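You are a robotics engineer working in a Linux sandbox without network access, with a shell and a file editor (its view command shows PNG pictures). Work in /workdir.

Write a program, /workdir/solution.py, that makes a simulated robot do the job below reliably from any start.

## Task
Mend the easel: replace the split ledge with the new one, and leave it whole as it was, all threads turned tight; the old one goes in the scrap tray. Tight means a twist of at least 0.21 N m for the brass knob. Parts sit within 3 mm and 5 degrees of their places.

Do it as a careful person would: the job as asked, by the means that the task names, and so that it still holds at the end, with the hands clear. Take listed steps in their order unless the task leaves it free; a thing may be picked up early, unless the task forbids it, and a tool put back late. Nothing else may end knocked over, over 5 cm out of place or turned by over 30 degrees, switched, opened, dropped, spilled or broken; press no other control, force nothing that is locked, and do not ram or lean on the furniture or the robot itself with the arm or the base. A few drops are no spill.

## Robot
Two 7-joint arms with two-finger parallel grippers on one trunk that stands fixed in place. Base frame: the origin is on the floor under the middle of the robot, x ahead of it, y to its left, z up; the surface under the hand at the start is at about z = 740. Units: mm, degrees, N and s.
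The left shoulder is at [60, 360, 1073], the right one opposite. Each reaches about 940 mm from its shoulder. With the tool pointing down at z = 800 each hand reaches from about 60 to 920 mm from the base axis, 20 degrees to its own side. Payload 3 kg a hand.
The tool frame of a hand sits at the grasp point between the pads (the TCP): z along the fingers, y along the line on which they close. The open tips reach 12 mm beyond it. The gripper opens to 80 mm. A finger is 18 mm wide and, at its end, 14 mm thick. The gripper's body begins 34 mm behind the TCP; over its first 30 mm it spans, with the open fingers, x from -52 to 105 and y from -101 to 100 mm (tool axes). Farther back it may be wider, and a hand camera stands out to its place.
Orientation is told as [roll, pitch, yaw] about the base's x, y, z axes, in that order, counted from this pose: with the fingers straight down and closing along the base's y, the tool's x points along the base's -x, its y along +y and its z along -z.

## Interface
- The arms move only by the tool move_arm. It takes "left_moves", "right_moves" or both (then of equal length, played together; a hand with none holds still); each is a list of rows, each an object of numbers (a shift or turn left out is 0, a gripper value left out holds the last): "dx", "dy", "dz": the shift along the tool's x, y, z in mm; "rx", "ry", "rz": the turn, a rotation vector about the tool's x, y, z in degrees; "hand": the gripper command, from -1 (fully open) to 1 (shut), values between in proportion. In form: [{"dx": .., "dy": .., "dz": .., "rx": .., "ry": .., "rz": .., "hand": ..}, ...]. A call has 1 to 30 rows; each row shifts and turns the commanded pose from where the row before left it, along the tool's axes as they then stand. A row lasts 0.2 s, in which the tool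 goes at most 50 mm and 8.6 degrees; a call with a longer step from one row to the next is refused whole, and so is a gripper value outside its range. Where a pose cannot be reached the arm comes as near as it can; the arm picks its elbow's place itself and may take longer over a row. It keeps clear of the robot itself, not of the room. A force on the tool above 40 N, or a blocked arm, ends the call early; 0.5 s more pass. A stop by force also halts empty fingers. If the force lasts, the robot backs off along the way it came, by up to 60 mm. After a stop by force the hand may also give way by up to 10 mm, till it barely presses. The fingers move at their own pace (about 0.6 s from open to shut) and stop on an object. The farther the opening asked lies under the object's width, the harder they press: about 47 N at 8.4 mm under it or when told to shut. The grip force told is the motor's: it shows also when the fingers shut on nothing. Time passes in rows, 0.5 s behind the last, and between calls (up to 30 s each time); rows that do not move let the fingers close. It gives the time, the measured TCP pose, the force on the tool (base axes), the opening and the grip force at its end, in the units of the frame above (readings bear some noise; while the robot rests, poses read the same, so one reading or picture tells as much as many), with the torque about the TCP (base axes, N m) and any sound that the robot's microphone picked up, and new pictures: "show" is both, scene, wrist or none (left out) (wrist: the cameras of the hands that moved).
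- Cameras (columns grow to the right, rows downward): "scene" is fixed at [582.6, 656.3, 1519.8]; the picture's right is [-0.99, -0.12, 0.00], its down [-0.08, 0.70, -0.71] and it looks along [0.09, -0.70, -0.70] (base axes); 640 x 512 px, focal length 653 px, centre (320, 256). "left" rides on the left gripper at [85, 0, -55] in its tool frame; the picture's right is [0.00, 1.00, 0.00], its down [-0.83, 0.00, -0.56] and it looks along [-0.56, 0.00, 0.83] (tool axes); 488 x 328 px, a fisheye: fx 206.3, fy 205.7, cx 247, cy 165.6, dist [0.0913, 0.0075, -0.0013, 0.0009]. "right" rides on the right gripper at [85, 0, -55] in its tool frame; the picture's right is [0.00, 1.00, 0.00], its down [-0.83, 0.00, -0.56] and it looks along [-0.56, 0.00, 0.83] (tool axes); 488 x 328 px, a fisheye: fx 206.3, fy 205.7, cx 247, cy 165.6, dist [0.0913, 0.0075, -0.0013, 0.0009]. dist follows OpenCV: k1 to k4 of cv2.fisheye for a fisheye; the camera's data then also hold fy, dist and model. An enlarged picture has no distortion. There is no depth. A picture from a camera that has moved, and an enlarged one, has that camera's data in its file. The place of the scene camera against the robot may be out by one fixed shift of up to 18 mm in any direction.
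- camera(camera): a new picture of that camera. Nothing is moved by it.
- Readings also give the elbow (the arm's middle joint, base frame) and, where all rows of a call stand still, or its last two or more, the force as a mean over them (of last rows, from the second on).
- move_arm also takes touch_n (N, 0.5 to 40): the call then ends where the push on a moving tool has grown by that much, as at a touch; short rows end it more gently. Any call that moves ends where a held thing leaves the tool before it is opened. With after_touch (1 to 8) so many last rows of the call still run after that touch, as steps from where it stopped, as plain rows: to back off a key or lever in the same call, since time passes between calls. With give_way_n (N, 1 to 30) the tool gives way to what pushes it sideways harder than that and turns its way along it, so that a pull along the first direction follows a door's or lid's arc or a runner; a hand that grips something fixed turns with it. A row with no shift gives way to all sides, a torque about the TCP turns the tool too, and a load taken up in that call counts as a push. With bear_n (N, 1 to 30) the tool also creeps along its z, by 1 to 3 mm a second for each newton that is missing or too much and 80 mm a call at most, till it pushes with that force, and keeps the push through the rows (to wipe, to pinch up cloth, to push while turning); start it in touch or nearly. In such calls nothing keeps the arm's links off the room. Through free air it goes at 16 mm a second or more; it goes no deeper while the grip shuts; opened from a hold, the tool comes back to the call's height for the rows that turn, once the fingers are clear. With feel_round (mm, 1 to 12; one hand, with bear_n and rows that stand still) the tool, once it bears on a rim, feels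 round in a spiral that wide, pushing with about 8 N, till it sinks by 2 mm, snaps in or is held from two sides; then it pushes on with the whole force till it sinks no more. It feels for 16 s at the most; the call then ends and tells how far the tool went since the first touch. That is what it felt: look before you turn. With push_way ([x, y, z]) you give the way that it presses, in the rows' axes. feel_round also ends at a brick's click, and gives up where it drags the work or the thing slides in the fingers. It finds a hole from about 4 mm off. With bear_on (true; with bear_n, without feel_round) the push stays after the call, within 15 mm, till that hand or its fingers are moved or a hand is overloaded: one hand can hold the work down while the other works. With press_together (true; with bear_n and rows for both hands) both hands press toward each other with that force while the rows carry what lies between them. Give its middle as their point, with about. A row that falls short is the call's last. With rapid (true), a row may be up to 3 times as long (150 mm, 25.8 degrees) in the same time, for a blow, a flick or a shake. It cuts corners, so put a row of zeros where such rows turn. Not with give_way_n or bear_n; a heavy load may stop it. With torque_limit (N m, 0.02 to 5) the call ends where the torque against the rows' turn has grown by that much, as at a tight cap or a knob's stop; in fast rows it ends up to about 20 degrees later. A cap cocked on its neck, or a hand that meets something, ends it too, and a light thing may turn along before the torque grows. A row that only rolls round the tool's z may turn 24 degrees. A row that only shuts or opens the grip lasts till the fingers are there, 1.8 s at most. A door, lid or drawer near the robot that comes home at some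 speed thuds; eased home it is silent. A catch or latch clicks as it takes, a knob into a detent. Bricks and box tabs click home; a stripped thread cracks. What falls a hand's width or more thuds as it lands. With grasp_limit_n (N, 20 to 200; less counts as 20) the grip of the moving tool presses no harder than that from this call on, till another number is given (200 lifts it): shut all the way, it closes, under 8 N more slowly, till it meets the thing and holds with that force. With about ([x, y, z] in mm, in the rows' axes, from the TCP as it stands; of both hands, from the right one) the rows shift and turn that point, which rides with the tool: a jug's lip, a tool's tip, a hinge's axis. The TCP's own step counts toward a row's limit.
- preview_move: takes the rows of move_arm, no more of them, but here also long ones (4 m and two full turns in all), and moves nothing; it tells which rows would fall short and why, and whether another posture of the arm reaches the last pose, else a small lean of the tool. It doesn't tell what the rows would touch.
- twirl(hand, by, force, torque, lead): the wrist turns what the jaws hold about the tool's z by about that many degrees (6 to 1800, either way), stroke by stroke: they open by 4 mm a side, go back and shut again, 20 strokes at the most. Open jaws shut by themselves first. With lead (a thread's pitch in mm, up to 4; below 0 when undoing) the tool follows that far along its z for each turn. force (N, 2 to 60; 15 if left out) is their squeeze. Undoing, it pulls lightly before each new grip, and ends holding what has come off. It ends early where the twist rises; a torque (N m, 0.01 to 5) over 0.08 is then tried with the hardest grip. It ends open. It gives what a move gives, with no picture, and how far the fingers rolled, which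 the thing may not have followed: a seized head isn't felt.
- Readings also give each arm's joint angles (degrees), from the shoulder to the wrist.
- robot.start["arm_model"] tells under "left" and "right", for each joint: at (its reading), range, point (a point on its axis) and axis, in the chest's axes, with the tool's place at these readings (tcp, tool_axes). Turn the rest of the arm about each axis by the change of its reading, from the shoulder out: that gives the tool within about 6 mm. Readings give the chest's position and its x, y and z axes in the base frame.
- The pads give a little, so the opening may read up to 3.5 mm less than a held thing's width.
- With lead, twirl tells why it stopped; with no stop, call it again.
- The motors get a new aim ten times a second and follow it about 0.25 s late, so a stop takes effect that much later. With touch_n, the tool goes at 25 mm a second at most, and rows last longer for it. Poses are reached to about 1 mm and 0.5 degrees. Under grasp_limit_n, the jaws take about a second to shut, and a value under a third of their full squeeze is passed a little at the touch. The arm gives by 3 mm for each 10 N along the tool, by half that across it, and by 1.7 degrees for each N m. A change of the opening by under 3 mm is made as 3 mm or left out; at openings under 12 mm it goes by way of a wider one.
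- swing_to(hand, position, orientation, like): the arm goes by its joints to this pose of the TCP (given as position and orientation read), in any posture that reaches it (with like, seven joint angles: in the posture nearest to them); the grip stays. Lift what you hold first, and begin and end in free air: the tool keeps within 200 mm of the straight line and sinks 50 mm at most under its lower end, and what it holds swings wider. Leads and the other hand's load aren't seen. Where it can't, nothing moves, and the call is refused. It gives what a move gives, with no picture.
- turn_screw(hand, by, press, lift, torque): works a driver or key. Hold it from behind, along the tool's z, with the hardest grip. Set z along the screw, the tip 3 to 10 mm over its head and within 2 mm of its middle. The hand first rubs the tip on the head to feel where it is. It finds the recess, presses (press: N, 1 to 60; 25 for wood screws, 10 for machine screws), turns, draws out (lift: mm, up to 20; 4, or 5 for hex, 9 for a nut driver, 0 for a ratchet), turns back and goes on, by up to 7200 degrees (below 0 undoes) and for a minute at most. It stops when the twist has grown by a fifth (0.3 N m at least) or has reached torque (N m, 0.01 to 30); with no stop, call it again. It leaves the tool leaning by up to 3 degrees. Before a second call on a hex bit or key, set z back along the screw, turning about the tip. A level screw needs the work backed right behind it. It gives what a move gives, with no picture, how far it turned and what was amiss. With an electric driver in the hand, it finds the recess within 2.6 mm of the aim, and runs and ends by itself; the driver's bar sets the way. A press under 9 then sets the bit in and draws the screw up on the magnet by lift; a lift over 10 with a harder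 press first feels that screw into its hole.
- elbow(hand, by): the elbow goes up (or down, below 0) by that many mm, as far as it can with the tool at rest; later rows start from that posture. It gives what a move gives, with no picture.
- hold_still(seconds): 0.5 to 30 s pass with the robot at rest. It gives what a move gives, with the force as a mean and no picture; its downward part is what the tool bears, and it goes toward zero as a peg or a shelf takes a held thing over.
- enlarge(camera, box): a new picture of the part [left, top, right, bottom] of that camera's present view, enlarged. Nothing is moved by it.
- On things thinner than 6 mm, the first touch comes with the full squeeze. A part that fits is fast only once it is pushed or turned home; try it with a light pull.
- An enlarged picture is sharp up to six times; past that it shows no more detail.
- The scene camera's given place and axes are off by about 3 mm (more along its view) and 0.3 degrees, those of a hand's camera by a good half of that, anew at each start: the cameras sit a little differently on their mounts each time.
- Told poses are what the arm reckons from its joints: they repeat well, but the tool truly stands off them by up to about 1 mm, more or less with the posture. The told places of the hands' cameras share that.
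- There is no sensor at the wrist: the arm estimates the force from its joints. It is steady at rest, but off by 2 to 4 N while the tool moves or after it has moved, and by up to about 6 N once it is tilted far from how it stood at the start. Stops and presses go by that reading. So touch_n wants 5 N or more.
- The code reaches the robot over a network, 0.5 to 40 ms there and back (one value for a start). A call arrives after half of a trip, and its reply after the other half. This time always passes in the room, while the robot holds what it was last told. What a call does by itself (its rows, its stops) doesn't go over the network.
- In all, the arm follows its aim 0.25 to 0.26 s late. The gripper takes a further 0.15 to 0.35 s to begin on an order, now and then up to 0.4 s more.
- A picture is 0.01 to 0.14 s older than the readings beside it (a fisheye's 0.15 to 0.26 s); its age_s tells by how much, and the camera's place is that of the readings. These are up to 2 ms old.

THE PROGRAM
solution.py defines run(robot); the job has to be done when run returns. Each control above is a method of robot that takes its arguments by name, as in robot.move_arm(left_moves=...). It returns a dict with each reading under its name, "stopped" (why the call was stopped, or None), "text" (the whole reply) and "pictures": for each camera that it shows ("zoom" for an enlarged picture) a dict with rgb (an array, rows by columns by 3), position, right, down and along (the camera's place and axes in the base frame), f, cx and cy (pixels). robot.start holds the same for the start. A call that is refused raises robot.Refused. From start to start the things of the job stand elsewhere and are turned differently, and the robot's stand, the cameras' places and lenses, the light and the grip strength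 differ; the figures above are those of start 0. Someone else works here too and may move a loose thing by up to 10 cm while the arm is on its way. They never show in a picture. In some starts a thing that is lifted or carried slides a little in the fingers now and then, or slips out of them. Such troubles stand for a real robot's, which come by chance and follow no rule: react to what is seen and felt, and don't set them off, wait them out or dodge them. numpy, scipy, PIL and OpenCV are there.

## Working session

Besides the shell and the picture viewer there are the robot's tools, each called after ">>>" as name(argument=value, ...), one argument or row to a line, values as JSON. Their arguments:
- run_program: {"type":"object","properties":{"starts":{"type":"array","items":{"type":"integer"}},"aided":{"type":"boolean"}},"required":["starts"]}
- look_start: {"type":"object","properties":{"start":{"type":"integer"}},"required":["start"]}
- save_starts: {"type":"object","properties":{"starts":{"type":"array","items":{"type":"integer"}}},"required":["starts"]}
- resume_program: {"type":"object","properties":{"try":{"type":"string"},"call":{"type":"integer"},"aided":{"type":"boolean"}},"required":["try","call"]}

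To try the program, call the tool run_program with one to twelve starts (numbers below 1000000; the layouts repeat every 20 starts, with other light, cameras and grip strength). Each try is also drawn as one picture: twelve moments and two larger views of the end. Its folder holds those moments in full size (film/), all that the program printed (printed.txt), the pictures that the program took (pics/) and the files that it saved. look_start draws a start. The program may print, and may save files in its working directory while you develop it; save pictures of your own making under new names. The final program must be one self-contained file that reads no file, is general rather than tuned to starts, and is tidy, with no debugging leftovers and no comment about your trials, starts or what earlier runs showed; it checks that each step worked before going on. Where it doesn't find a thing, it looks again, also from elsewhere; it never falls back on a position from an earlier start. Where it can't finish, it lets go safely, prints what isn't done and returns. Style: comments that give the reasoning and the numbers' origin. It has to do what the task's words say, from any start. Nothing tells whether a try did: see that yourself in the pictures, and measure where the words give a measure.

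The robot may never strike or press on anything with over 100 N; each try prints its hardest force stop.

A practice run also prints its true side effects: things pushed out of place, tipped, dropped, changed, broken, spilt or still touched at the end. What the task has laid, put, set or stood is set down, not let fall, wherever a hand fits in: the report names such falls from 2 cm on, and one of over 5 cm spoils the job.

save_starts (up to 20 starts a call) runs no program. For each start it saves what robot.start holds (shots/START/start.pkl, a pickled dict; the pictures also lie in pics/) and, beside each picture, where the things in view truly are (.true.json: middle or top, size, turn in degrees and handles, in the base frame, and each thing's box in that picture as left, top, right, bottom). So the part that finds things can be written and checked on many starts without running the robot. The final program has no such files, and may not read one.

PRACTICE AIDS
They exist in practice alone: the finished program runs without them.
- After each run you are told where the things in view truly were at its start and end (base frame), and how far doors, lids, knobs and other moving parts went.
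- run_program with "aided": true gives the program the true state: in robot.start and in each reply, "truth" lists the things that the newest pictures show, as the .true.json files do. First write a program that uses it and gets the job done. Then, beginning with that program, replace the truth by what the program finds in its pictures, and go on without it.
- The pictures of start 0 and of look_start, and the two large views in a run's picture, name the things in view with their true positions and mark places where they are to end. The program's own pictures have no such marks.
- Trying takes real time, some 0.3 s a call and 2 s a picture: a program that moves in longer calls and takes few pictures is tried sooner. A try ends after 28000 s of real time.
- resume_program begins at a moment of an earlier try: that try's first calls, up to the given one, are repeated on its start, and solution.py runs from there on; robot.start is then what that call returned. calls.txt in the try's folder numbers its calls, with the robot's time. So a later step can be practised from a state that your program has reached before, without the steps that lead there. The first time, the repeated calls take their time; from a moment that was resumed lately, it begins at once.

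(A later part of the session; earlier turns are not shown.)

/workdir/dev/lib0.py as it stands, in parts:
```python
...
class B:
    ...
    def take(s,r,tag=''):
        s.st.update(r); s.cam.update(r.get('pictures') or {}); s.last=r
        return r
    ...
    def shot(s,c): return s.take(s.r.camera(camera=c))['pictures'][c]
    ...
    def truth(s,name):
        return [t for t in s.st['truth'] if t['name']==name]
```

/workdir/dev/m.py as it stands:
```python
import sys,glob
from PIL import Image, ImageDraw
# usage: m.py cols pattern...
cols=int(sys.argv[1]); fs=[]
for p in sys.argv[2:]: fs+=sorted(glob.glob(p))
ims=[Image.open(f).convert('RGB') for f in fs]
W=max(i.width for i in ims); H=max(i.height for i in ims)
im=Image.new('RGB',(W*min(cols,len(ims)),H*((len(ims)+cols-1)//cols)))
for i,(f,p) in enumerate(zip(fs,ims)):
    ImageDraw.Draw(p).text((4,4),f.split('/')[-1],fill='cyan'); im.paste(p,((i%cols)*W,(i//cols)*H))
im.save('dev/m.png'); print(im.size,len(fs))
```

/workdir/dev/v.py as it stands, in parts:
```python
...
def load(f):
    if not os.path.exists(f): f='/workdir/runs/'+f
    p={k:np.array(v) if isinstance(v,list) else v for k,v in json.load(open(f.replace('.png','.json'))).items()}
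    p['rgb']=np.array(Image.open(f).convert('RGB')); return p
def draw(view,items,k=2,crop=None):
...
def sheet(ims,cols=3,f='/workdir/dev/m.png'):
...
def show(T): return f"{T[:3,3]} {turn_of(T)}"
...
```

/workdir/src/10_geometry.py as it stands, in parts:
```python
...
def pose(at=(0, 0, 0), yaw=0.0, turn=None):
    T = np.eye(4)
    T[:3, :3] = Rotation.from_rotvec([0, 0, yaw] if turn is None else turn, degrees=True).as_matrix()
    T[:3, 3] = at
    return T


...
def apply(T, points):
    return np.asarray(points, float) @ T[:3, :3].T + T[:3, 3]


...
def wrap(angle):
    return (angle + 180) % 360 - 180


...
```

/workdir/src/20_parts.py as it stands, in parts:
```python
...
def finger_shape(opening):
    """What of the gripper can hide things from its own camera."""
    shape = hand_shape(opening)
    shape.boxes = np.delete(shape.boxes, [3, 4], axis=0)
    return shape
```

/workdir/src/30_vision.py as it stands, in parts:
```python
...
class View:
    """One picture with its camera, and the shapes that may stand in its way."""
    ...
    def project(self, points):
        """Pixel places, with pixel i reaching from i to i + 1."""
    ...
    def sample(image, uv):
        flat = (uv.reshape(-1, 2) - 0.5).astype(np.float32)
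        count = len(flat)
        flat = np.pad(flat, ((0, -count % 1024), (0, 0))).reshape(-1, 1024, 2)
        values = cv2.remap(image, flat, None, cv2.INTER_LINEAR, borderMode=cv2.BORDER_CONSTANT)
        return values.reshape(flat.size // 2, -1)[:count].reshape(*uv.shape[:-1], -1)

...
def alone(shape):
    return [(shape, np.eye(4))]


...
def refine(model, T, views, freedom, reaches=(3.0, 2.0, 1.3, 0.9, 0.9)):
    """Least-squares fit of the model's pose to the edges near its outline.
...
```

```bash
cd /workdir; cat runs/010_start8/printed.txt | head -8; tail -3 runs/010_start8/calls.txt; cat > dev/e8.py <<'EOF'
def run(robot):
    b=B(robot); h='left'
    def st(tag):
        t=dict(b.st); b.shot('scene'); k=b.truth('brass knob')[0]; e=b.truth('easel foot')
        print(tag,t[h+'_orientation'][2],'Tz',t[h+'_wrist_torque'][2],'knob',k['yaw'],k['centre'][2],'easel',e and (e[0]['centre'][:2],e[0]['yaw']),t['stopped'] or '',t.get('sound',''))
    def mv(rows,tag,**kw):
        b.take(robot.move_arm(**{h+'_moves':rows},**kw)); st(tag)
    mv([{'rz':5},{},{}],'free+'); mv([{'rz':-5},{},{}],'free-'); mv([{'rz':2},{},{}],'free+')
    mv([{'hand':1}],'grip')
    for i in range(6): mv([{'rz':-1},{},{}],'-1')
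    for i in range(10): mv([{'rz':2},{},{}],'+2')
    for i in range(6): mv([{'rz':6},{},{}],'+6')
    for i in range(8): mv([{'rz':-2},{},{}],'-2')
    for i in range(4): mv([{'rz':-8},{},{}],'-8')
    print(b.last['text'][-300:])
EOF
cat dev/lib0.py dev/e8.py > solution.py
```

```text
grip 18 | 211.1 l [522.0, 365.9, 767.6] [0.1, 0.1, -89.9] F [-0.7, 0.8, 0.2] Tz -0.07 w 26.8 41.4  
go [672.  91. 955.] | 217.2 l [671.6, 91.4, 957.5] [0.1, 0.1, -89.9] F [-1.6, -0.1, 0.6] Tz 0.05 w 26.8 41.5 STOP in row 1 (left hand): the force on the tool changed by as much as was asked; the c 
   truth [([672.0, 91.0, 951.0], 60.0, 0), ([492.0, -45.0, 761.0], -115.0, 0)]
q7 -61.9
back | 218.9 l [672.1, 90.4, 955.9] [0.0, 0.0, -10.8] F [1.5, -1.2, 3.2] Tz -0.54 w 26.6 41.8  
   truth [([672.0, 91.0, 951.0], 63.0, 0), ([492.0, -45.0, 761.0], -115.0, 0)]
fwd | 220.4 l [671.6, 90.1, 955.7] [0.0, -0.2, -90.0] F [-1.7, -1.9, 4.9] Tz -0.06 w 26.6 41.3  
   truth [([672.0, 91.0, 951.0], -16.0, 0), ([492.0, -45.0, 761.0], -115.0, 0)]
81 348.7 s camera
82 397.4 s twirl
83 397.4 s camera
```

>>> resume_program(
  try="010_start8",
  call=83,
  aided=true,
)

```text
start 8: the program ran to its end; ended at 441 s after 76 calls; force stops 0; side effects: easel knob0 is still touched; picture: runs/011_start8/film.png
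truly, at the start (base frame, mm): new ledge middle [703.0, 201.0, 760.0], turned -170.0 degrees; little canvas middle [653.0, 35.0, 844.0], turned -90.0 degrees; canvas holder middle [661.0, 35.0, 892.0], turned -90.0 degrees; crown bar middle [672.0, 35.0, 927.0], turned -90.0 degrees; brass knob middle [672.0, 90.0, 945.0], turned -90.0 degrees; brass knob middle [672.0, -20.0, 945.0], turned -90.0 degrees; split ledge middle [661.0, 35.0, 796.0], turned -90.0 degrees; easel scrap top [567.0, -200.0, 753.0], turned -90.0 degrees
truly, at the end (base frame, mm): new ledge middle [703.0, 201.0, 760.0], turned -170.0 degrees; little canvas middle [653.0, 36.0, 844.0], turned -90.0 degrees; canvas holder middle [661.0, 36.0, 892.0], turned -90.0 degrees; crown bar middle [672.0, 36.0, 927.0], turned -90.0 degrees; brass knob middle [672.0, 91.0, 945.0], turned 72.0 degrees; brass knob middle [492.0, -45.0, 761.0], turned -115.0 degrees; split ledge middle [661.0, 36.0, 796.0], turned -90.0 degrees; easel scrap top [567.0, -200.0, 753.0], turned -90.0 degrees; scrap tray middle [567.0, -200.0, 763.0], turned -90.0 degrees; easel foot middle [667.0, 36.0, 845.0], turned -90.0 degrees; repair job board middle [627.0, 35.0, 744.0], turned -90.0 degrees; leaflet middle [945.0, 100.0, 873.0], turned -90.0 degrees
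free+ -78.7 Tz -0.08 knob 45.0 945.0 easel ([667.0, 36.0], -90.0)  
free- -73.9 Tz -0.02 knob 45.0 945.0 easel ([667.0, 36.0], -90.0)  
free+ -75.8 Tz -0.03 knob 45.0 945.0 easel ([667.0, 36.0], -90.0)  
grip -75.8 Tz -0.06 knob 45.0 945.0 easel ([667.0, 36.0], -90.0)  
-1 -75.1 Tz -0.19 knob 45.0 945.0 easel ([667.0, 36.0], -90.0)  
-1 -74.2 Tz -0.17 knob 46.0 945.0 easel ([667.0, 36.0], -90.0)  
-1 -73.1 Tz -0.19 knob 47.0 945.0 easel ([667.0, 36.0], -90.0)  
-1 -72.2 Tz -0.19 knob 48.0 945.0 easel ([667.0, 36.0], -90.0)  
-1 -71.3 Tz -0.14 knob 49.0 945.0 easel ([667.0, 36.0], -90.0)  
-1 -69.9 Tz -0.1 knob 50.0 945.0 easel ([667.0, 36.0], -90.0)  
+2 -71.6 Tz 0.18 knob 48.0 945.0 easel ([667.0, 36.0], -90.0)  
+2 -73.4 Tz 0.18 knob 46.0 945.0 easel ([667.0, 36.0], -90.0)  
+2 -75.4 Tz 0.23 knob 44.0 945.0 easel ([667.0, 36.0], -90.0)  
+2 -77.3 Tz 0.1 knob 43.0 945.0 easel ([667.0, 36.0], -90.0)  
+2 -79.5 Tz 0.15 knob 40.0 945.0 easel ([667.0, 36.0], -90.0)  
+2 -81.2 Tz 0.26 knob 39.0 945.0 easel ([667.0, 36.0], -90.0)  
+2 -83.3 Tz 0.29 knob 37.0 945.0 easel ([667.0, 36.0], -90.0)  
+2 -85.3 Tz 0.41 knob 36.0 945.0 easel ([667.0, 36.0], -90.0)  
+2 -87.3 Tz 0.29 knob 35.0 945.0 easel ([667.0, 36.0], -90.0)  
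+2 -89.3 Tz 0.27 knob 34.0 945.0 easel ([667.0, 36.0], -90.0)  
+6 -95.3 Tz 0.11 knob 34.0 945.0 easel ([667.0, 36.0], -90.0)  
+6 -101.3 Tz 0.27 knob 34.0 945.0 easel ([667.0, 36.0], -90.0)  
+6 -107.1 Tz 0.32 knob 33.0 945.0 easel ([667.0, 36.0], -90.0)  
+6 -113.2 Tz 0.24 knob 33.0 945.0 easel ([667.0, 36.0], -90.0)  
+6 -119.4 Tz 0.15 knob 33.0 945.0 easel ([667.0, 36.0], -90.0)  
+6 -125.3 Tz 0.28 knob 32.0 945.0 easel ([667.0, 36.0], -90.0)  
-2 -124.2 Tz -0.17 knob 32.0 945.0 easel ([667.0, 36.0], -90.0)  
-2 -122.3 Tz -0.25 knob 33.0 945.0 easel ([667.0, 36.0], -90.0)  
-2 -120.3 Tz -0.4 knob 33.0 945.0 easel ([667.0, 36.0], -90.0)  
-2 -118.4 Tz -0.38 knob 34.0 945.0 easel ([667.0, 36.0], -90.0)  
-2 -116.3 Tz -0.31 knob 34.0 945.0 easel ([667.0, 36.0], -90.0)  
-2 -114.6 Tz -0.38 knob 35.0 945.0 easel ([667.0, 36.0], -90.0)  
-2 -112.2 Tz -0.36 knob 38.0 945.0 easel ([667.0, 36.0], -90.0)  
-2 -110.5 Tz -0.23 knob 40.0 945.0 easel ([667.0, 36.0], -90.0)  
-8 -102.1 Tz -0.16 knob 48.0 945.0 easel ([667.0, 36.0], -90.0)  
-8 -94.1 Tz -0.1 knob 56.0 945.0 easel ([667.0, 36.0], -90.0)  
-8 -85.9 Tz -0.06 knob 64.0 945.0 easel ([667.0, 36.0], -90.0)  
-8 -77.8 Tz -0.02 knob 72.0 945.0 easel ([667.0, 36.0], -90.0)  
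taken
```

```bash
cd /workdir; cat > dev/e9.py <<'EOF'
def run(robot):
    b=B(robot); h='left'
    def st(tag):
        t=dict(b.st); b.shot('scene'); k=b.truth('brass knob')[0]; e=b.truth('easel foot')
        ex=[l for l in t['text'].split('\n') if not l.startswith(('left_','right_','chest','time','stop','hardest'))]
        print(tag,t[h+'_position'],t[h+'_orientation'][2],'Tz',t[h+'_wrist_torque'][2],t[h+'_ft_force'][2],t[h+'_gripper_width'],t[h+'_grip_force'],'knob',k['yaw'],e and (e[0]['centre'][:2],e[0]['yaw']),t['stopped'] or '',ex or '')
    def mv(rows,tag,**kw):
        b.take(robot.move_arm(**{h+'_moves':rows},**kw)); st(tag)
    mv([{'rz':-20}]*5+[{'rz':10},{},{}],'free')
    mv([{'hand':1}],'grip')
    mv([{'rz':8}]*6+[{}]*2,'8x6',bear_n=10)
    mv([{'rz':8}]*6+[{}]*2,'8x6',bear_n=10)
    mv([{'rz':20}]*4+[{}]*2,'20x4',bear_n=10)
    mv([{'hand':-.1}],'open'); mv([{'rz':-20}]*8+[{'rz':10},{},{}],'free')
    mv([{'hand':1}],'grip')
    mv([{'rz':23}]*4,'23x4')
    mv([{'rz':23}]*3,'23x3')
    b.take(robot.hold_still(seconds=2)); st('still')
    mv([{'hand':-.1}],'open');mv([{'hand':1}],'grip')
    for i in range(6): mv([{'rz':-3},{},{}],'-3')
    print(list(b.last.keys()))
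EOF
cat dev/lib0.py dev/e9.py > solution.py; python3 - <<'EOF'
import sys; sys.path.insert(0,'dev')
from v import *
for k in range(20):
    t=truth(k); E=np.array(t['crown bar']['centre'][:2]); n=t['new ledge']
    print(k,E,np.array(n['centre'][:2])-E,wrap(n['yaw']+90),n['tilt'])
EOF
```

```text
0 [672.  35.] [ 61. 177.] -120.0 0
1 [672.  35.] [-10. 189.] 82.0 0
2 [572.  35.] [ 10. 230.] 60.0 0
3 [672.  35.] [ 79. 188.] -26.0 0
4 [722. -15.] [ -1. 194.] -134.0 0
5 [472. -15.] [ 92. 216.] 135.0 0
6 [572. -15.] [ 94. 221.] -133.0 0
7 [522.  35.] [ 56. 232.] -131.0 0
8 [672.  35.] [ 31. 166.] -80.0 0
9 [522.  35.] [101. 215.] 45.0 0
10 [572. -15.] [102. 216.] 10.0 0
11 [722.  35.] [ 19. 181.] 113.0 0
12 [622.  35.] [ 86. 194.] -62.0 0
13 [672. -15.] [ 29. 223.] 128.0 0
14 [522.  35.] [124.  67.] 164.0 11
15 [572.  35.] [ 16. 173.] 51.0 0
16 [522.  35.] [ 87. 165.] -180.0 0
17 [622.  35.] [-10. 205.] 152.0 0
18 [622. -15.] [-12. 205.] 70.0 0
19 [622.  35.] [-43. 182.] 60.0 0
```

>>> resume_program(
  try="010_start8",
  call=83,
  aided=true,
)

```text
start 8: the program ran to its end; ended at 426 s after 38 calls; force stops 0; side effects: easel crown is still touched; picture: runs/012_start8/film.png
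truly, at the start (base frame, mm): new ledge middle [703.0, 201.0, 760.0], turned -170.0 degrees; little canvas middle [653.0, 35.0, 844.0], turned -90.0 degrees; canvas holder middle [661.0, 35.0, 892.0], turned -90.0 degrees; crown bar middle [672.0, 35.0, 927.0], turned -90.0 degrees; brass knob middle [672.0, 90.0, 945.0], turned -90.0 degrees; brass knob middle [672.0, -20.0, 945.0], turned -90.0 degrees; split ledge middle [661.0, 35.0, 796.0], turned -90.0 degrees; easel scrap top [567.0, -200.0, 753.0], turned -90.0 degrees
truly, at the end (base frame, mm): new ledge middle [703.0, 201.0, 760.0], turned -170.0 degrees; little canvas middle [671.0, 47.0, 845.0], turned -100.0 degrees; canvas holder middle [679.0, 46.0, 893.0], turned -100.0 degrees; crown bar middle [690.0, 43.0, 927.0], turned -99.0 degrees; brass knob middle [699.0, 97.0, 946.0], turned 19.0 degrees; brass knob middle [492.0, -45.0, 761.0], turned -115.0 degrees; split ledge middle [678.0, 45.0, 797.0], turned -100.0 degrees; easel scrap top [567.0, -200.0, 753.0], turned -90.0 degrees; scrap tray middle [567.0, -200.0, 763.0], turned -90.0 degrees; easel foot middle [684.0, 44.0, 846.0], turned -100.0 degrees; repair job board middle [627.0, 35.0, 744.0], turned -90.0 degrees; leaflet middle [945.0, 100.0, 873.0], turned -90.0 degrees
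0.0, -130.0]"]
8x6 [672.3, 89.3, 949.7] -79.3 Tz 0.27 10.0 26.6 46.9 knob 30.0 ([667.0, 36.0], -90.0)  ["left joints allow a turn about the tool's z of: [180.0, -180.0]"]
20x4 [671.9, 91.0, 949.8] -159.4 Tz 0.13 8.9 26.8 46.7 knob 28.0 ([667.0, 36.0], -90.0)  ["left joints allow a turn about the tool's z of: [100.0, -260.0]"]
open [671.9, 90.9, 949.8] -159.4 Tz -0.12 0.0 43.8 0.0 knob 28.0 ([667.0, 36.0], -90.0)  ["left joints allow a turn about the tool's z of: [100.0, -260.0]"]
free [670.4, 90.0, 944.2] -9.5 Tz -0.06 0.4 43.8 0.4 knob 29.0 ([675.0, 36.0], -90.0)  ["left joints allow a turn about the tool's z of: [250.0, -110.0]"]
grip [671.7, 90.1, 944.1] -9.9 Tz -0.02 -0.2 0.0 36.4 knob 19.0 ([683.0, 44.0], -99.0)  ["left joints allow a turn about the tool's z of: [250.0, -110.0]"]
23x4 [671.4, 91.7, 945.4] -102.4 Tz 0.05 3.7 0.0 36.5 knob 19.0 ([687.0, 43.0], -99.0)  ["left joints allow a turn about the tool's z of: [160.0, -200.0]"]
23x3 [671.2, 91.4, 944.0] -171.5 Tz -0.03 -0.1 0.0 36.1 knob 19.0 ([683.0, 44.0], -99.0)  ["left joints allow a turn about the tool's z of: [90.0, -270.0]"]
still [671.4, 91.1, 944.0] -171.2 Tz -0.05 -0.1 0.0 36.1 knob 19.0 ([683.0, 44.0], -99.0)  
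open [671.0, 91.6, 943.3] -171.4 Tz -0.14 -0.2 43.1 0.1 knob 19.0 ([686.0, 43.0], -99.0)  ["left joints allow a turn about the tool's z of: [90.0, -270.0]"]
grip [671.2, 90.5, 944.1] -170.9 Tz -0.05 -1.3 0.0 35.1 knob 19.0 ([683.0, 44.0], -99.0)  ["left joints allow a turn about the tool's z of: [90.0, -270.0]"]
-3 [670.9, 90.0, 944.0] -168.0 Tz -0.16 0.3 0.0 34.6 knob 19.0 ([683.0, 44.0], -99.0)  ["left joints allow a turn about the tool's z of: [90.0, -270.0]"]
-3 [670.5, 89.6, 944.1] -164.9 Tz -0.12 -0.6 0.0 34.7 knob 19.0 ([683.0, 44.0], -99.0)  ["left joints allow a turn about the tool's z of: [90.0, -290.0]"]
-3 [671.2, 89.1, 944.2] -162.0 Tz -0.23 1.0 0.0 34.7 knob 19.0 ([684.0, 44.0], -99.0)  ["left joints allow a turn about the tool's z of: [100.0, -260.0]"]
-3 [670.8, 89.4, 944.4] -159.0 Tz -0.16 -0.3 0.0 34.8 knob 19.0 ([684.0, 44.0], -100.0)  ["left joints allow a turn about the tool's z of: [100.0, -260.0]"]
-3 [671.1, 89.0, 944.6] -156.1 Tz -0.05 -0.5 0.0 34.7 knob 19.0 ([684.0, 44.0], -100.0)  ["left joints allow a turn about the tool's z of: [100.0, -260.0]"]
-3 [671.0, 89.1, 944.6] -153.2 Tz -0.22 -0.4 0.0 35.0 knob 19.0 ([684.0, 44.0], -100.0)  ["left joints allow a turn about the tool's z of: [110.0, -270.0]"]
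['stopped', 'text', 'taken', 'truth', 'pictures']
```

```bash
cd /workdir; cat runs/012_start8/printed.txt | head -4 | cut -c1-200; ls runs/010_start8/pics | grep zoom.png; python3 dev/m.py 4 runs/010_start8/pics/*zoom.png
```

```text
free [671.5, 90.5, 951.2] 16.4 Tz -0.04 0.0 42.0 0.0 knob 45.0 ([667.0, 36.0], -90.0)  ["left joints allow a turn about the tool's z of: [280.0, -110.0]"]
grip [671.8, 91.1, 951.2] 16.4 Tz -0.03 0.5 26.6 46.3 knob 45.0 ([667.0, 36.0], -90.0)  ["left joints allow a turn about the tool's z of: [280.0, -110.0]"]
8x6 [673.2, 90.4, 949.7] -31.1 Tz 0.13 11.0 26.8 47.0 knob 31.0 ([667.0, 36.0], -90.0)  ["left joints allow a turn about the tool's z of: [230.0, -130.0]"]
8x6 [672.3, 89.3, 949.7] -79.3 Tz 0.27 10.0 26.6 46.9 knob 30.0 ([667.0, 36.0], -90.0)  ["left joints allow a turn about the tool's z of: [180.0, -180.0]"]
075_zoom.png
079_zoom.png
084_zoom.png
087_zoom.png
(1952, 488) 4
```

View /workdir/dev/m.png

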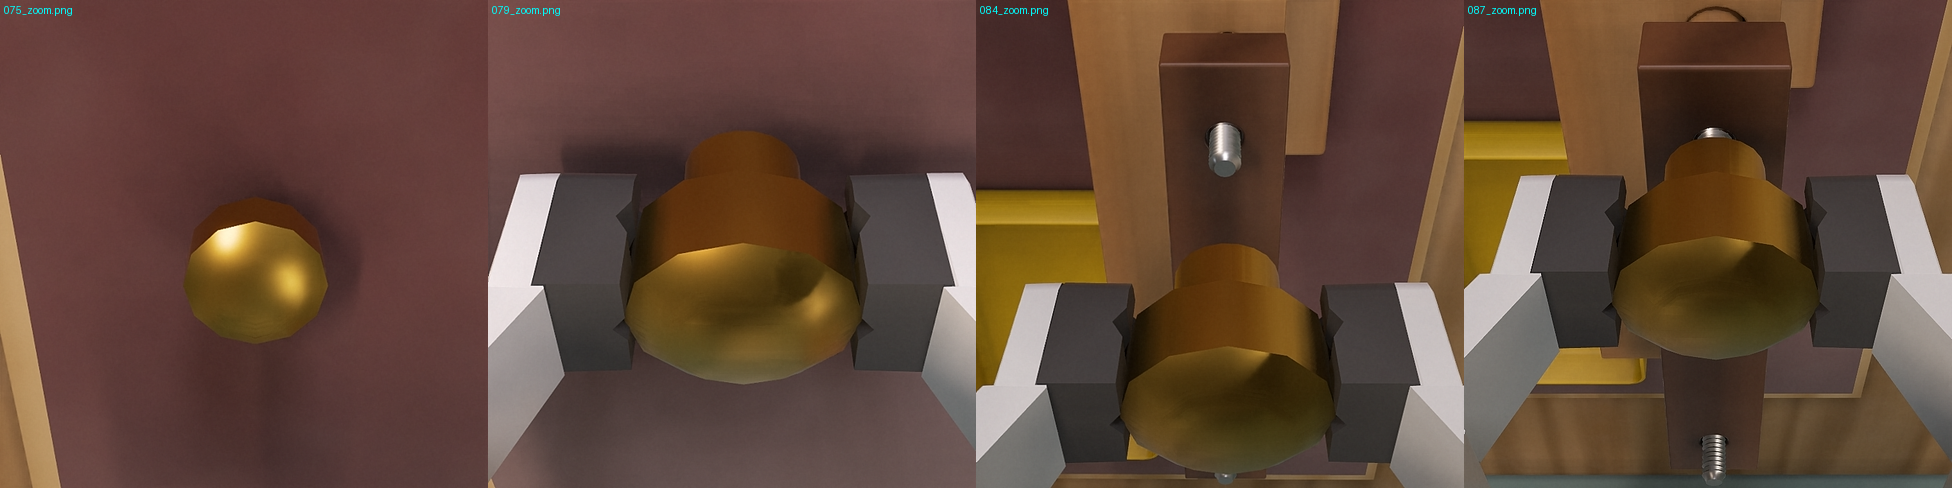

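```bash
cd /workdir/dev; cat > t5.py <<'EOF'
from v import *
CAM=np.eye(4); CAM[:3,:3]=np.array([[0,1,0],[-.83,0,-.56],[-.56,0,.83]]).T; CAM[:3,3]=[85,0,-55]
DOWN=np.diag([-1.,1,-1,1])
ims=[]
TR=FREE[:,:3]
for f,K,tcp,w in (('075',[522,366,749],[522,366,850],50),('079',[522,366,749],[522,365.9,767.6],26.8),('084',[672,91,966.4],[672,91,985],26.8),('087',[671.6,91.4,939],[671.6,91.4,957.5],26.8)):
    p=load(f'010_start8/pics/{f}_zoom.png'); H=pose(tcp,-90)@DOWN
    v=View(p,[(finger_shape(w),H,1.0)])
    print(f,v.eye-[0,85,55])
    for fr in (SLIDING[:,:2],TR,FREE[:,:5]):
        T,s=refine(alone(KNOB),pose(K),[v],fr,(4,3,2,1.3,.9,.9)); print('  ',show(T),s)
    ims.append(draw(v,[(alone(KNOB),T)],2,crop=60))
    if f=='084':
        EAS=[(FOOT,np.eye(4)),(RODS,np.eye(4)),(LEDGE,pose([0,0,36])),(CANVAS,pose([-19.5,0,50])),(HOLDER,pose([0,0,140])),(CROWN,pose([0,0,172]))]
        v.blockers.append((KNOB,T,2))
        for m in (EAS,alone(RODS)):
          for fr in (SLIDING,UPRIGHT):
            T,s=refine(m,pose([672,36,749]),[v],fr); print('  easel',show(T),apply(T,[0,55,193]),s)
        ims.append(draw(v,[(EAS,T)],2))
sheet(ims,3)
EOF
python3 t5.py
```

```text
075 [522.4 364.4 850.4]
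   [523.93 363.85 749.  ] [0. 0. 0.] 0.9861765534125622
   [523.93 363.84 748.99] [0. 0. 0.] 0.9861769621751975
   [524.1  363.18 748.52] [-1.13 -0.47  0.  ] 0.975609756097561
079 [522.3 365.2 767.4]
   [523.17 365.13 749.  ] [0. 0. 0.] 0.8875372295637478
   [523.16 364.75 748.67] [0. 0. 0.] 0.8495913223376778
   [523.21 365.03 749.04] [-0.39 -0.11  0.  ] 0.900230089557374
084 [671.7  89.6 986.5]
   [672.52  87.56 966.4 ] [0. 0. 0.] 0.7040265595559314
   [672.58  89.81 968.28] [0. 0. 0.] 0.8538225187776305
   [672.6   89.84 968.31] [ 0.02 -0.07 -0.  ] 0.8555672048229429
  easel [673.44  35.   749.  ] [0.   0.   0.96] [672.52  90.   942.  ] 0.7910141766034381
  easel [673.45  34.93 748.86] [0.   0.   0.97] [672.52  89.92 941.86] 0.7952008625824711
  easel [672.4   35.68 749.  ] [ 0.    0.   -0.04] [672.43  90.68 942.  ] 0.19187439528360506
  easel [672.42  36.15 749.63] [ 0.    0.   -0.01] [672.43  91.15 942.63] 0.19349938965208857
087 [671.9  90.4 957.3]
   [672.87  90.56 939.  ] [0. 0. 0.] 0.854802093455782
   [672.87  90.88 939.28] [0. 0. 0.] 0.861204520861152
   [672.86  90.88 939.34] [-0.2   0.06  0.  ] 0.824714778293575
(1595, 1475, 3)
```

View /workdir/dev/m.png

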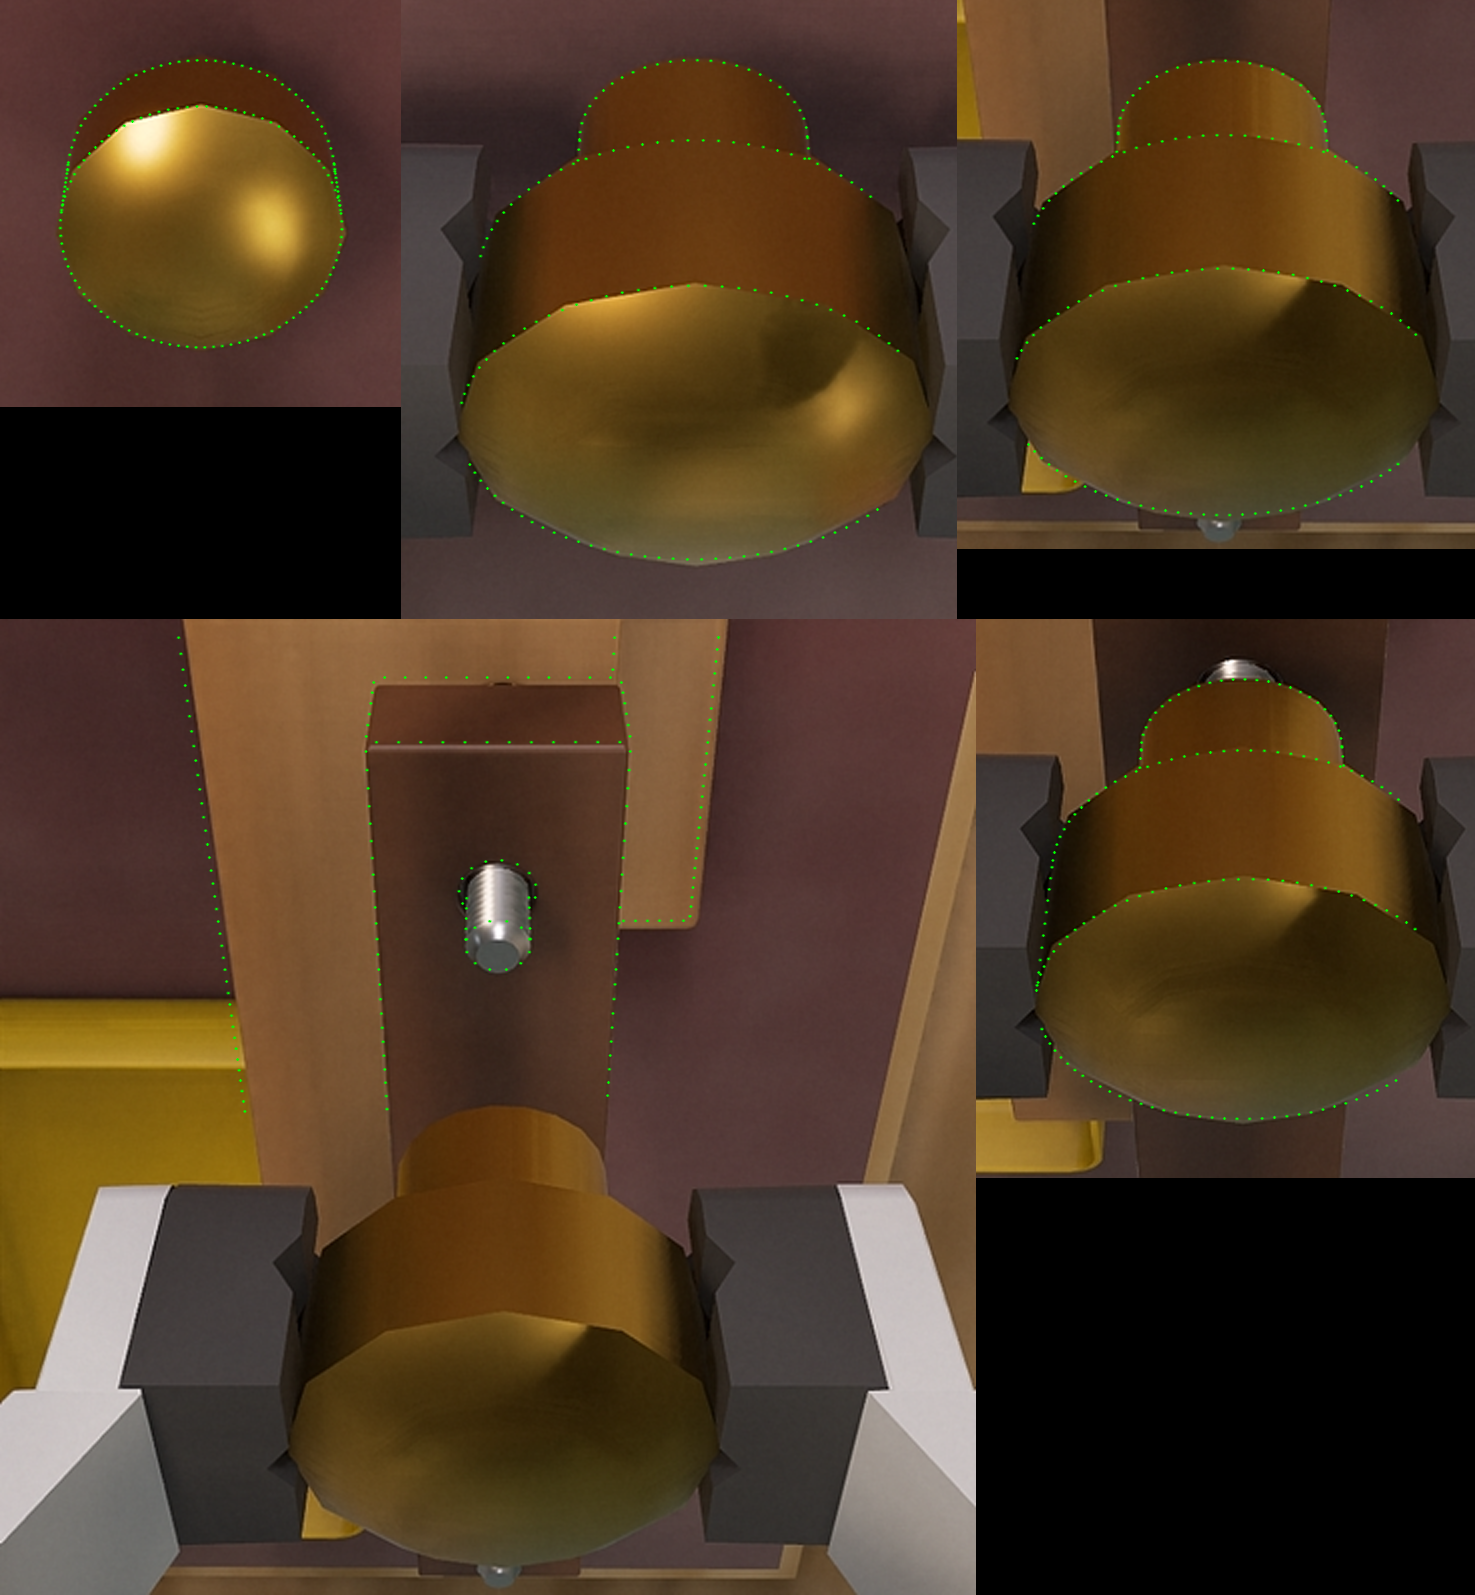

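```bash
cd /workdir; python3 - <<'EOF'
import pickle,numpy as np
for k in range(20):
    s=pickle.load(open(f'shots/{k}/start.pkl','rb'))
    print(k,s['left_position'],s['left_orientation'],s['right_position'],s['right_orientation'])
print(s.keys()); print(s['arm_model']['left']['range'],s['arm_model']['right']['range'],s['arm_model']['left']['point'][:3]); print(s['pictures']['left'].keys())
EOF
cd dev; cat tri.py; python3 m.py 2 ../shots/14/pics/000_scene.png ../shots/14/pics/000_left.png ../shots/5/pics/000_scene.png ../shots/5/pics/000_left.png 2>&1 | tail -1; cd ..; python3 dev/m.py 2 shots/14/pics/000_scene.png shots/14/pics/000_left.png shots/5/pics/000_scene.png shots/5/pics/000_left.png
```

```text
0 [493.2, 233.3, 1138.9] [-0.1, -0.1, 0.0] [454.6, -169.4, 1211.9] [0.0, 0.0, 0.0]
1 [621.6, 265.3, 1114.7] [0.0, 0.0, 0.0] [392.8, -118.5, 1189.2] [0.0, 0.0, 0.0]
2 [479.0, 222.1, 1195.7] [0.1, 0.0, 0.0] [626.8, -228.4, 1128.8] [0.0, 0.0, 0.0]
3 [573.2, 320.8, 1141.2] [0.0, 0.0, 0.0] [463.6, -142.8, 1139.6] [0.0, 0.0, 0.0]
4 [629.1, 231.6, 1140.0] [0.0, 0.0, 0.1] [515.0, -194.2, 1152.4] [0.0, -0.1, 0.1]
5 [592.0, 271.3, 1168.5] [0.0, 0.0, 0.0] [473.7, -240.2, 1210.5] [0.0, 0.0, 0.0]
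6 [613.1, 277.3, 1121.2] [0.0, 0.0, 0.0] [642.7, -219.4, 1190.2] [0.0, 0.0, 0.0]
7 [575.3, 341.8, 1219.7] [0.0, 0.0, 0.0] [649.4, -179.5, 1216.6] [0.0, 0.0, 0.0]
8 [619.1, 296.0, 1178.3] [0.0, 0.0, 0.0] [458.8, -158.2, 1209.6] [0.0, 0.0, 0.0]
9 [457.1, 248.2, 1182.9] [0.1, 0.1, 0.0] [396.4, -106.9, 1149.2] [0.0, 0.0, 0.0]
10 [580.1, 223.0, 1197.8] [0.0, 0.0, 0.1] [526.1, -216.6, 1124.7] [0.0, 0.0, 0.0]
11 [480.2, 214.9, 1168.2] [-0.2, -0.1, 0.3] [448.0, -185.5, 1134.8] [0.0, 0.0, 0.0]
12 [521.2, 321.3, 1166.0] [0.0, -0.1, -0.1] [455.0, -168.4, 1200.8] [0.0, 0.0, 0.0]
13 [560.6, 263.7, 1154.2] [0.0, 0.0, 0.0] [513.6, -235.1, 1152.6] [0.0, 0.0, 0.1]
14 [598.6, 279.3, 1148.7] [0.0, -0.2, 0.1] [646.6, -213.5, 1161.4] [0.0, 0.0, 0.1]
15 [643.0, 275.8, 1174.3] [0.0, 0.0, 0.0] [635.5, -193.8, 1189.3] [0.0, 0.0, 0.0]
16 [630.1, 286.8, 1163.0] [0.0, 0.0, 0.0] [444.1, -195.4, 1144.3] [0.0, 0.0, 0.0]
17 [606.7, 285.3, 1155.0] [0.0, 0.0, 0.0] [447.1, -188.2, 1199.2] [0.0, 0.0, 0.1]
18 [612.6, 183.6, 1149.2] [0.0, 0.0, 0.0] [437.1, -210.8, 1143.2] [0.1, 0.0, 0.0]
19 [535.8, 313.7, 1137.6] [0.0, 0.0, 0.0] [656.7, -215.4, 1131.6] [0.0, 0.0, 0.1]
dict_keys(['stopped', 'text', 'time', 'left_position', 'left_orientation', 'left_ft_force', 'left_wrist_torque', 'left_gripper_width', 'left_grip_force', 'left_joint angles', 'left_elbow', 'right_position', 'right_orientation', 'right_ft_force', 'right_wrist_torque', 'right_gripper_width', 'right_grip_force', 'right_joint angles', 'right_elbow', 'chest position', 'chest axes', 'pictures', 'arm_model'])
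[[-164.0, 164.0], [-99.0, 99.0], [-164.0, 164.0], [6.0, 174.0], [-164.0, 164.0], [-33.0, 179.0], [-209.0, 119.0]] [[-164.0, 164.0], [-99.0, 99.0], [-164.0, 164.0], [6.0, 174.0], [-164.0, 164.0], [-33.0, 179.0], [-209.0, 119.0]] [[60.0, 360.0, 0.0], [60.0, 360.0, 0.0], [-18.7, 362.8, 306.0]]
dict_keys(['position', 'right', 'down', 'along', 'f', 'cx', 'cy', 'fy', 'dist', 'model', 'age_s', 'rgb'])
import json,numpy as np
np.set_printoptions(precision=1,suppress=True,linewidth=150)
def cam(f): return {k:np.array(v) if isinstance(v,list) else v for k,v in json.load(open(f)).items()}
def ray(c,u,v):
    d=c['along']+c['right']*(u-c['cx'])/c['f']+c['down']*(v-c['cy'])/c['f']; return c['position'],d/np.linalg.norm(d)
def tri(*rs):
    A=sum(np.eye(3)-np.outer(d,d) for o,d in rs); b=sum((np.eye(3)-np.outer(d,d))@o for o,d in rs); X=np.linalg.solve(A,b)
    return X,[round(float(np.linalg.norm(np.cross(X-o,d))),1) for o,d in rs]
def on(r,ax,val):
    o,d=r; return o+d*(val-o[ax])/d[ax]
FileNotFoundError: [Errno 2] No such file or directory: 'dev/m.png'
(1280, 1024) 4
```

View /workdir/dev/m.png

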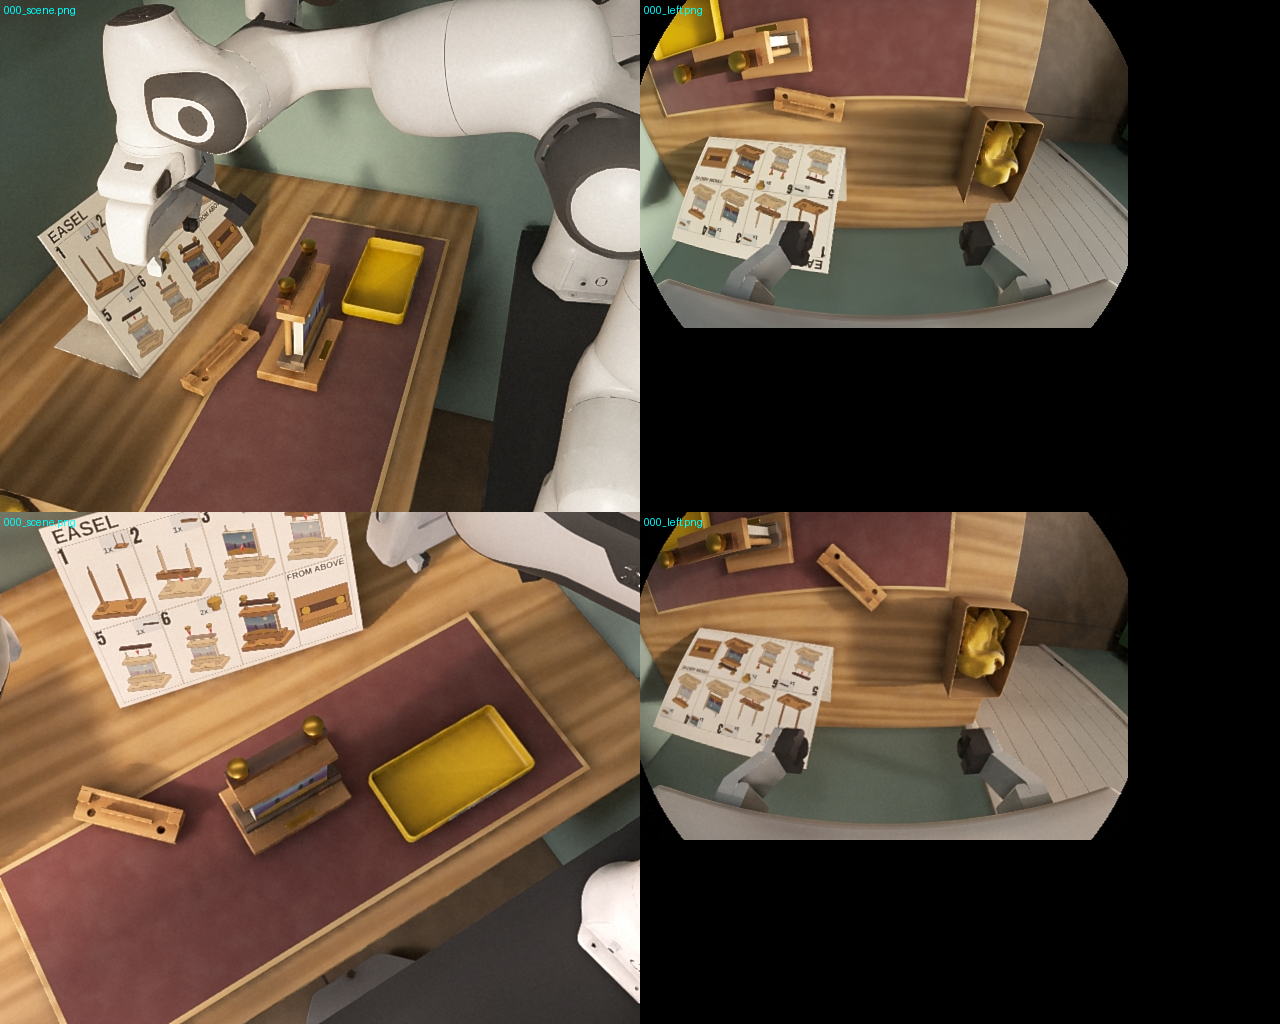

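```bash
cd /workdir/dev; cat > t6.py <<'EOF'
from v import *
ims=[]
for k in range(20):
    t=truth(k); E=np.array(t['crown bar']['centre'][:2])
    v=View(load(f'/workdir/shots/{k}/pics/000_left.png'))
    xs=np.arange(400,-260,-2.);ys=np.arange(560,-400,-2.)
    G=np.stack(np.meshgrid(xs+E[0],ys+E[1],[740.],indexing='ij'),-1)[:,:,0]
    im=View.sample(v.rgb,v.project(G)).copy()
    for x in (0,100,200,300): cv2.line(im,(0,(400-x)//2),(479,(400-x)//2),(0,255,255),1)
    for y in (0,200,400): cv2.line(im,((560-y)//2,0),((560-y)//2,329),(0,255,255),1)
    cv2.putText(im,str(k),(5,20),0,.7,(255,255,0),2); ims.append(im)
sheet(ims,4)
EOF
python3 t6.py
```

```text
(1650, 1920, 3)
```

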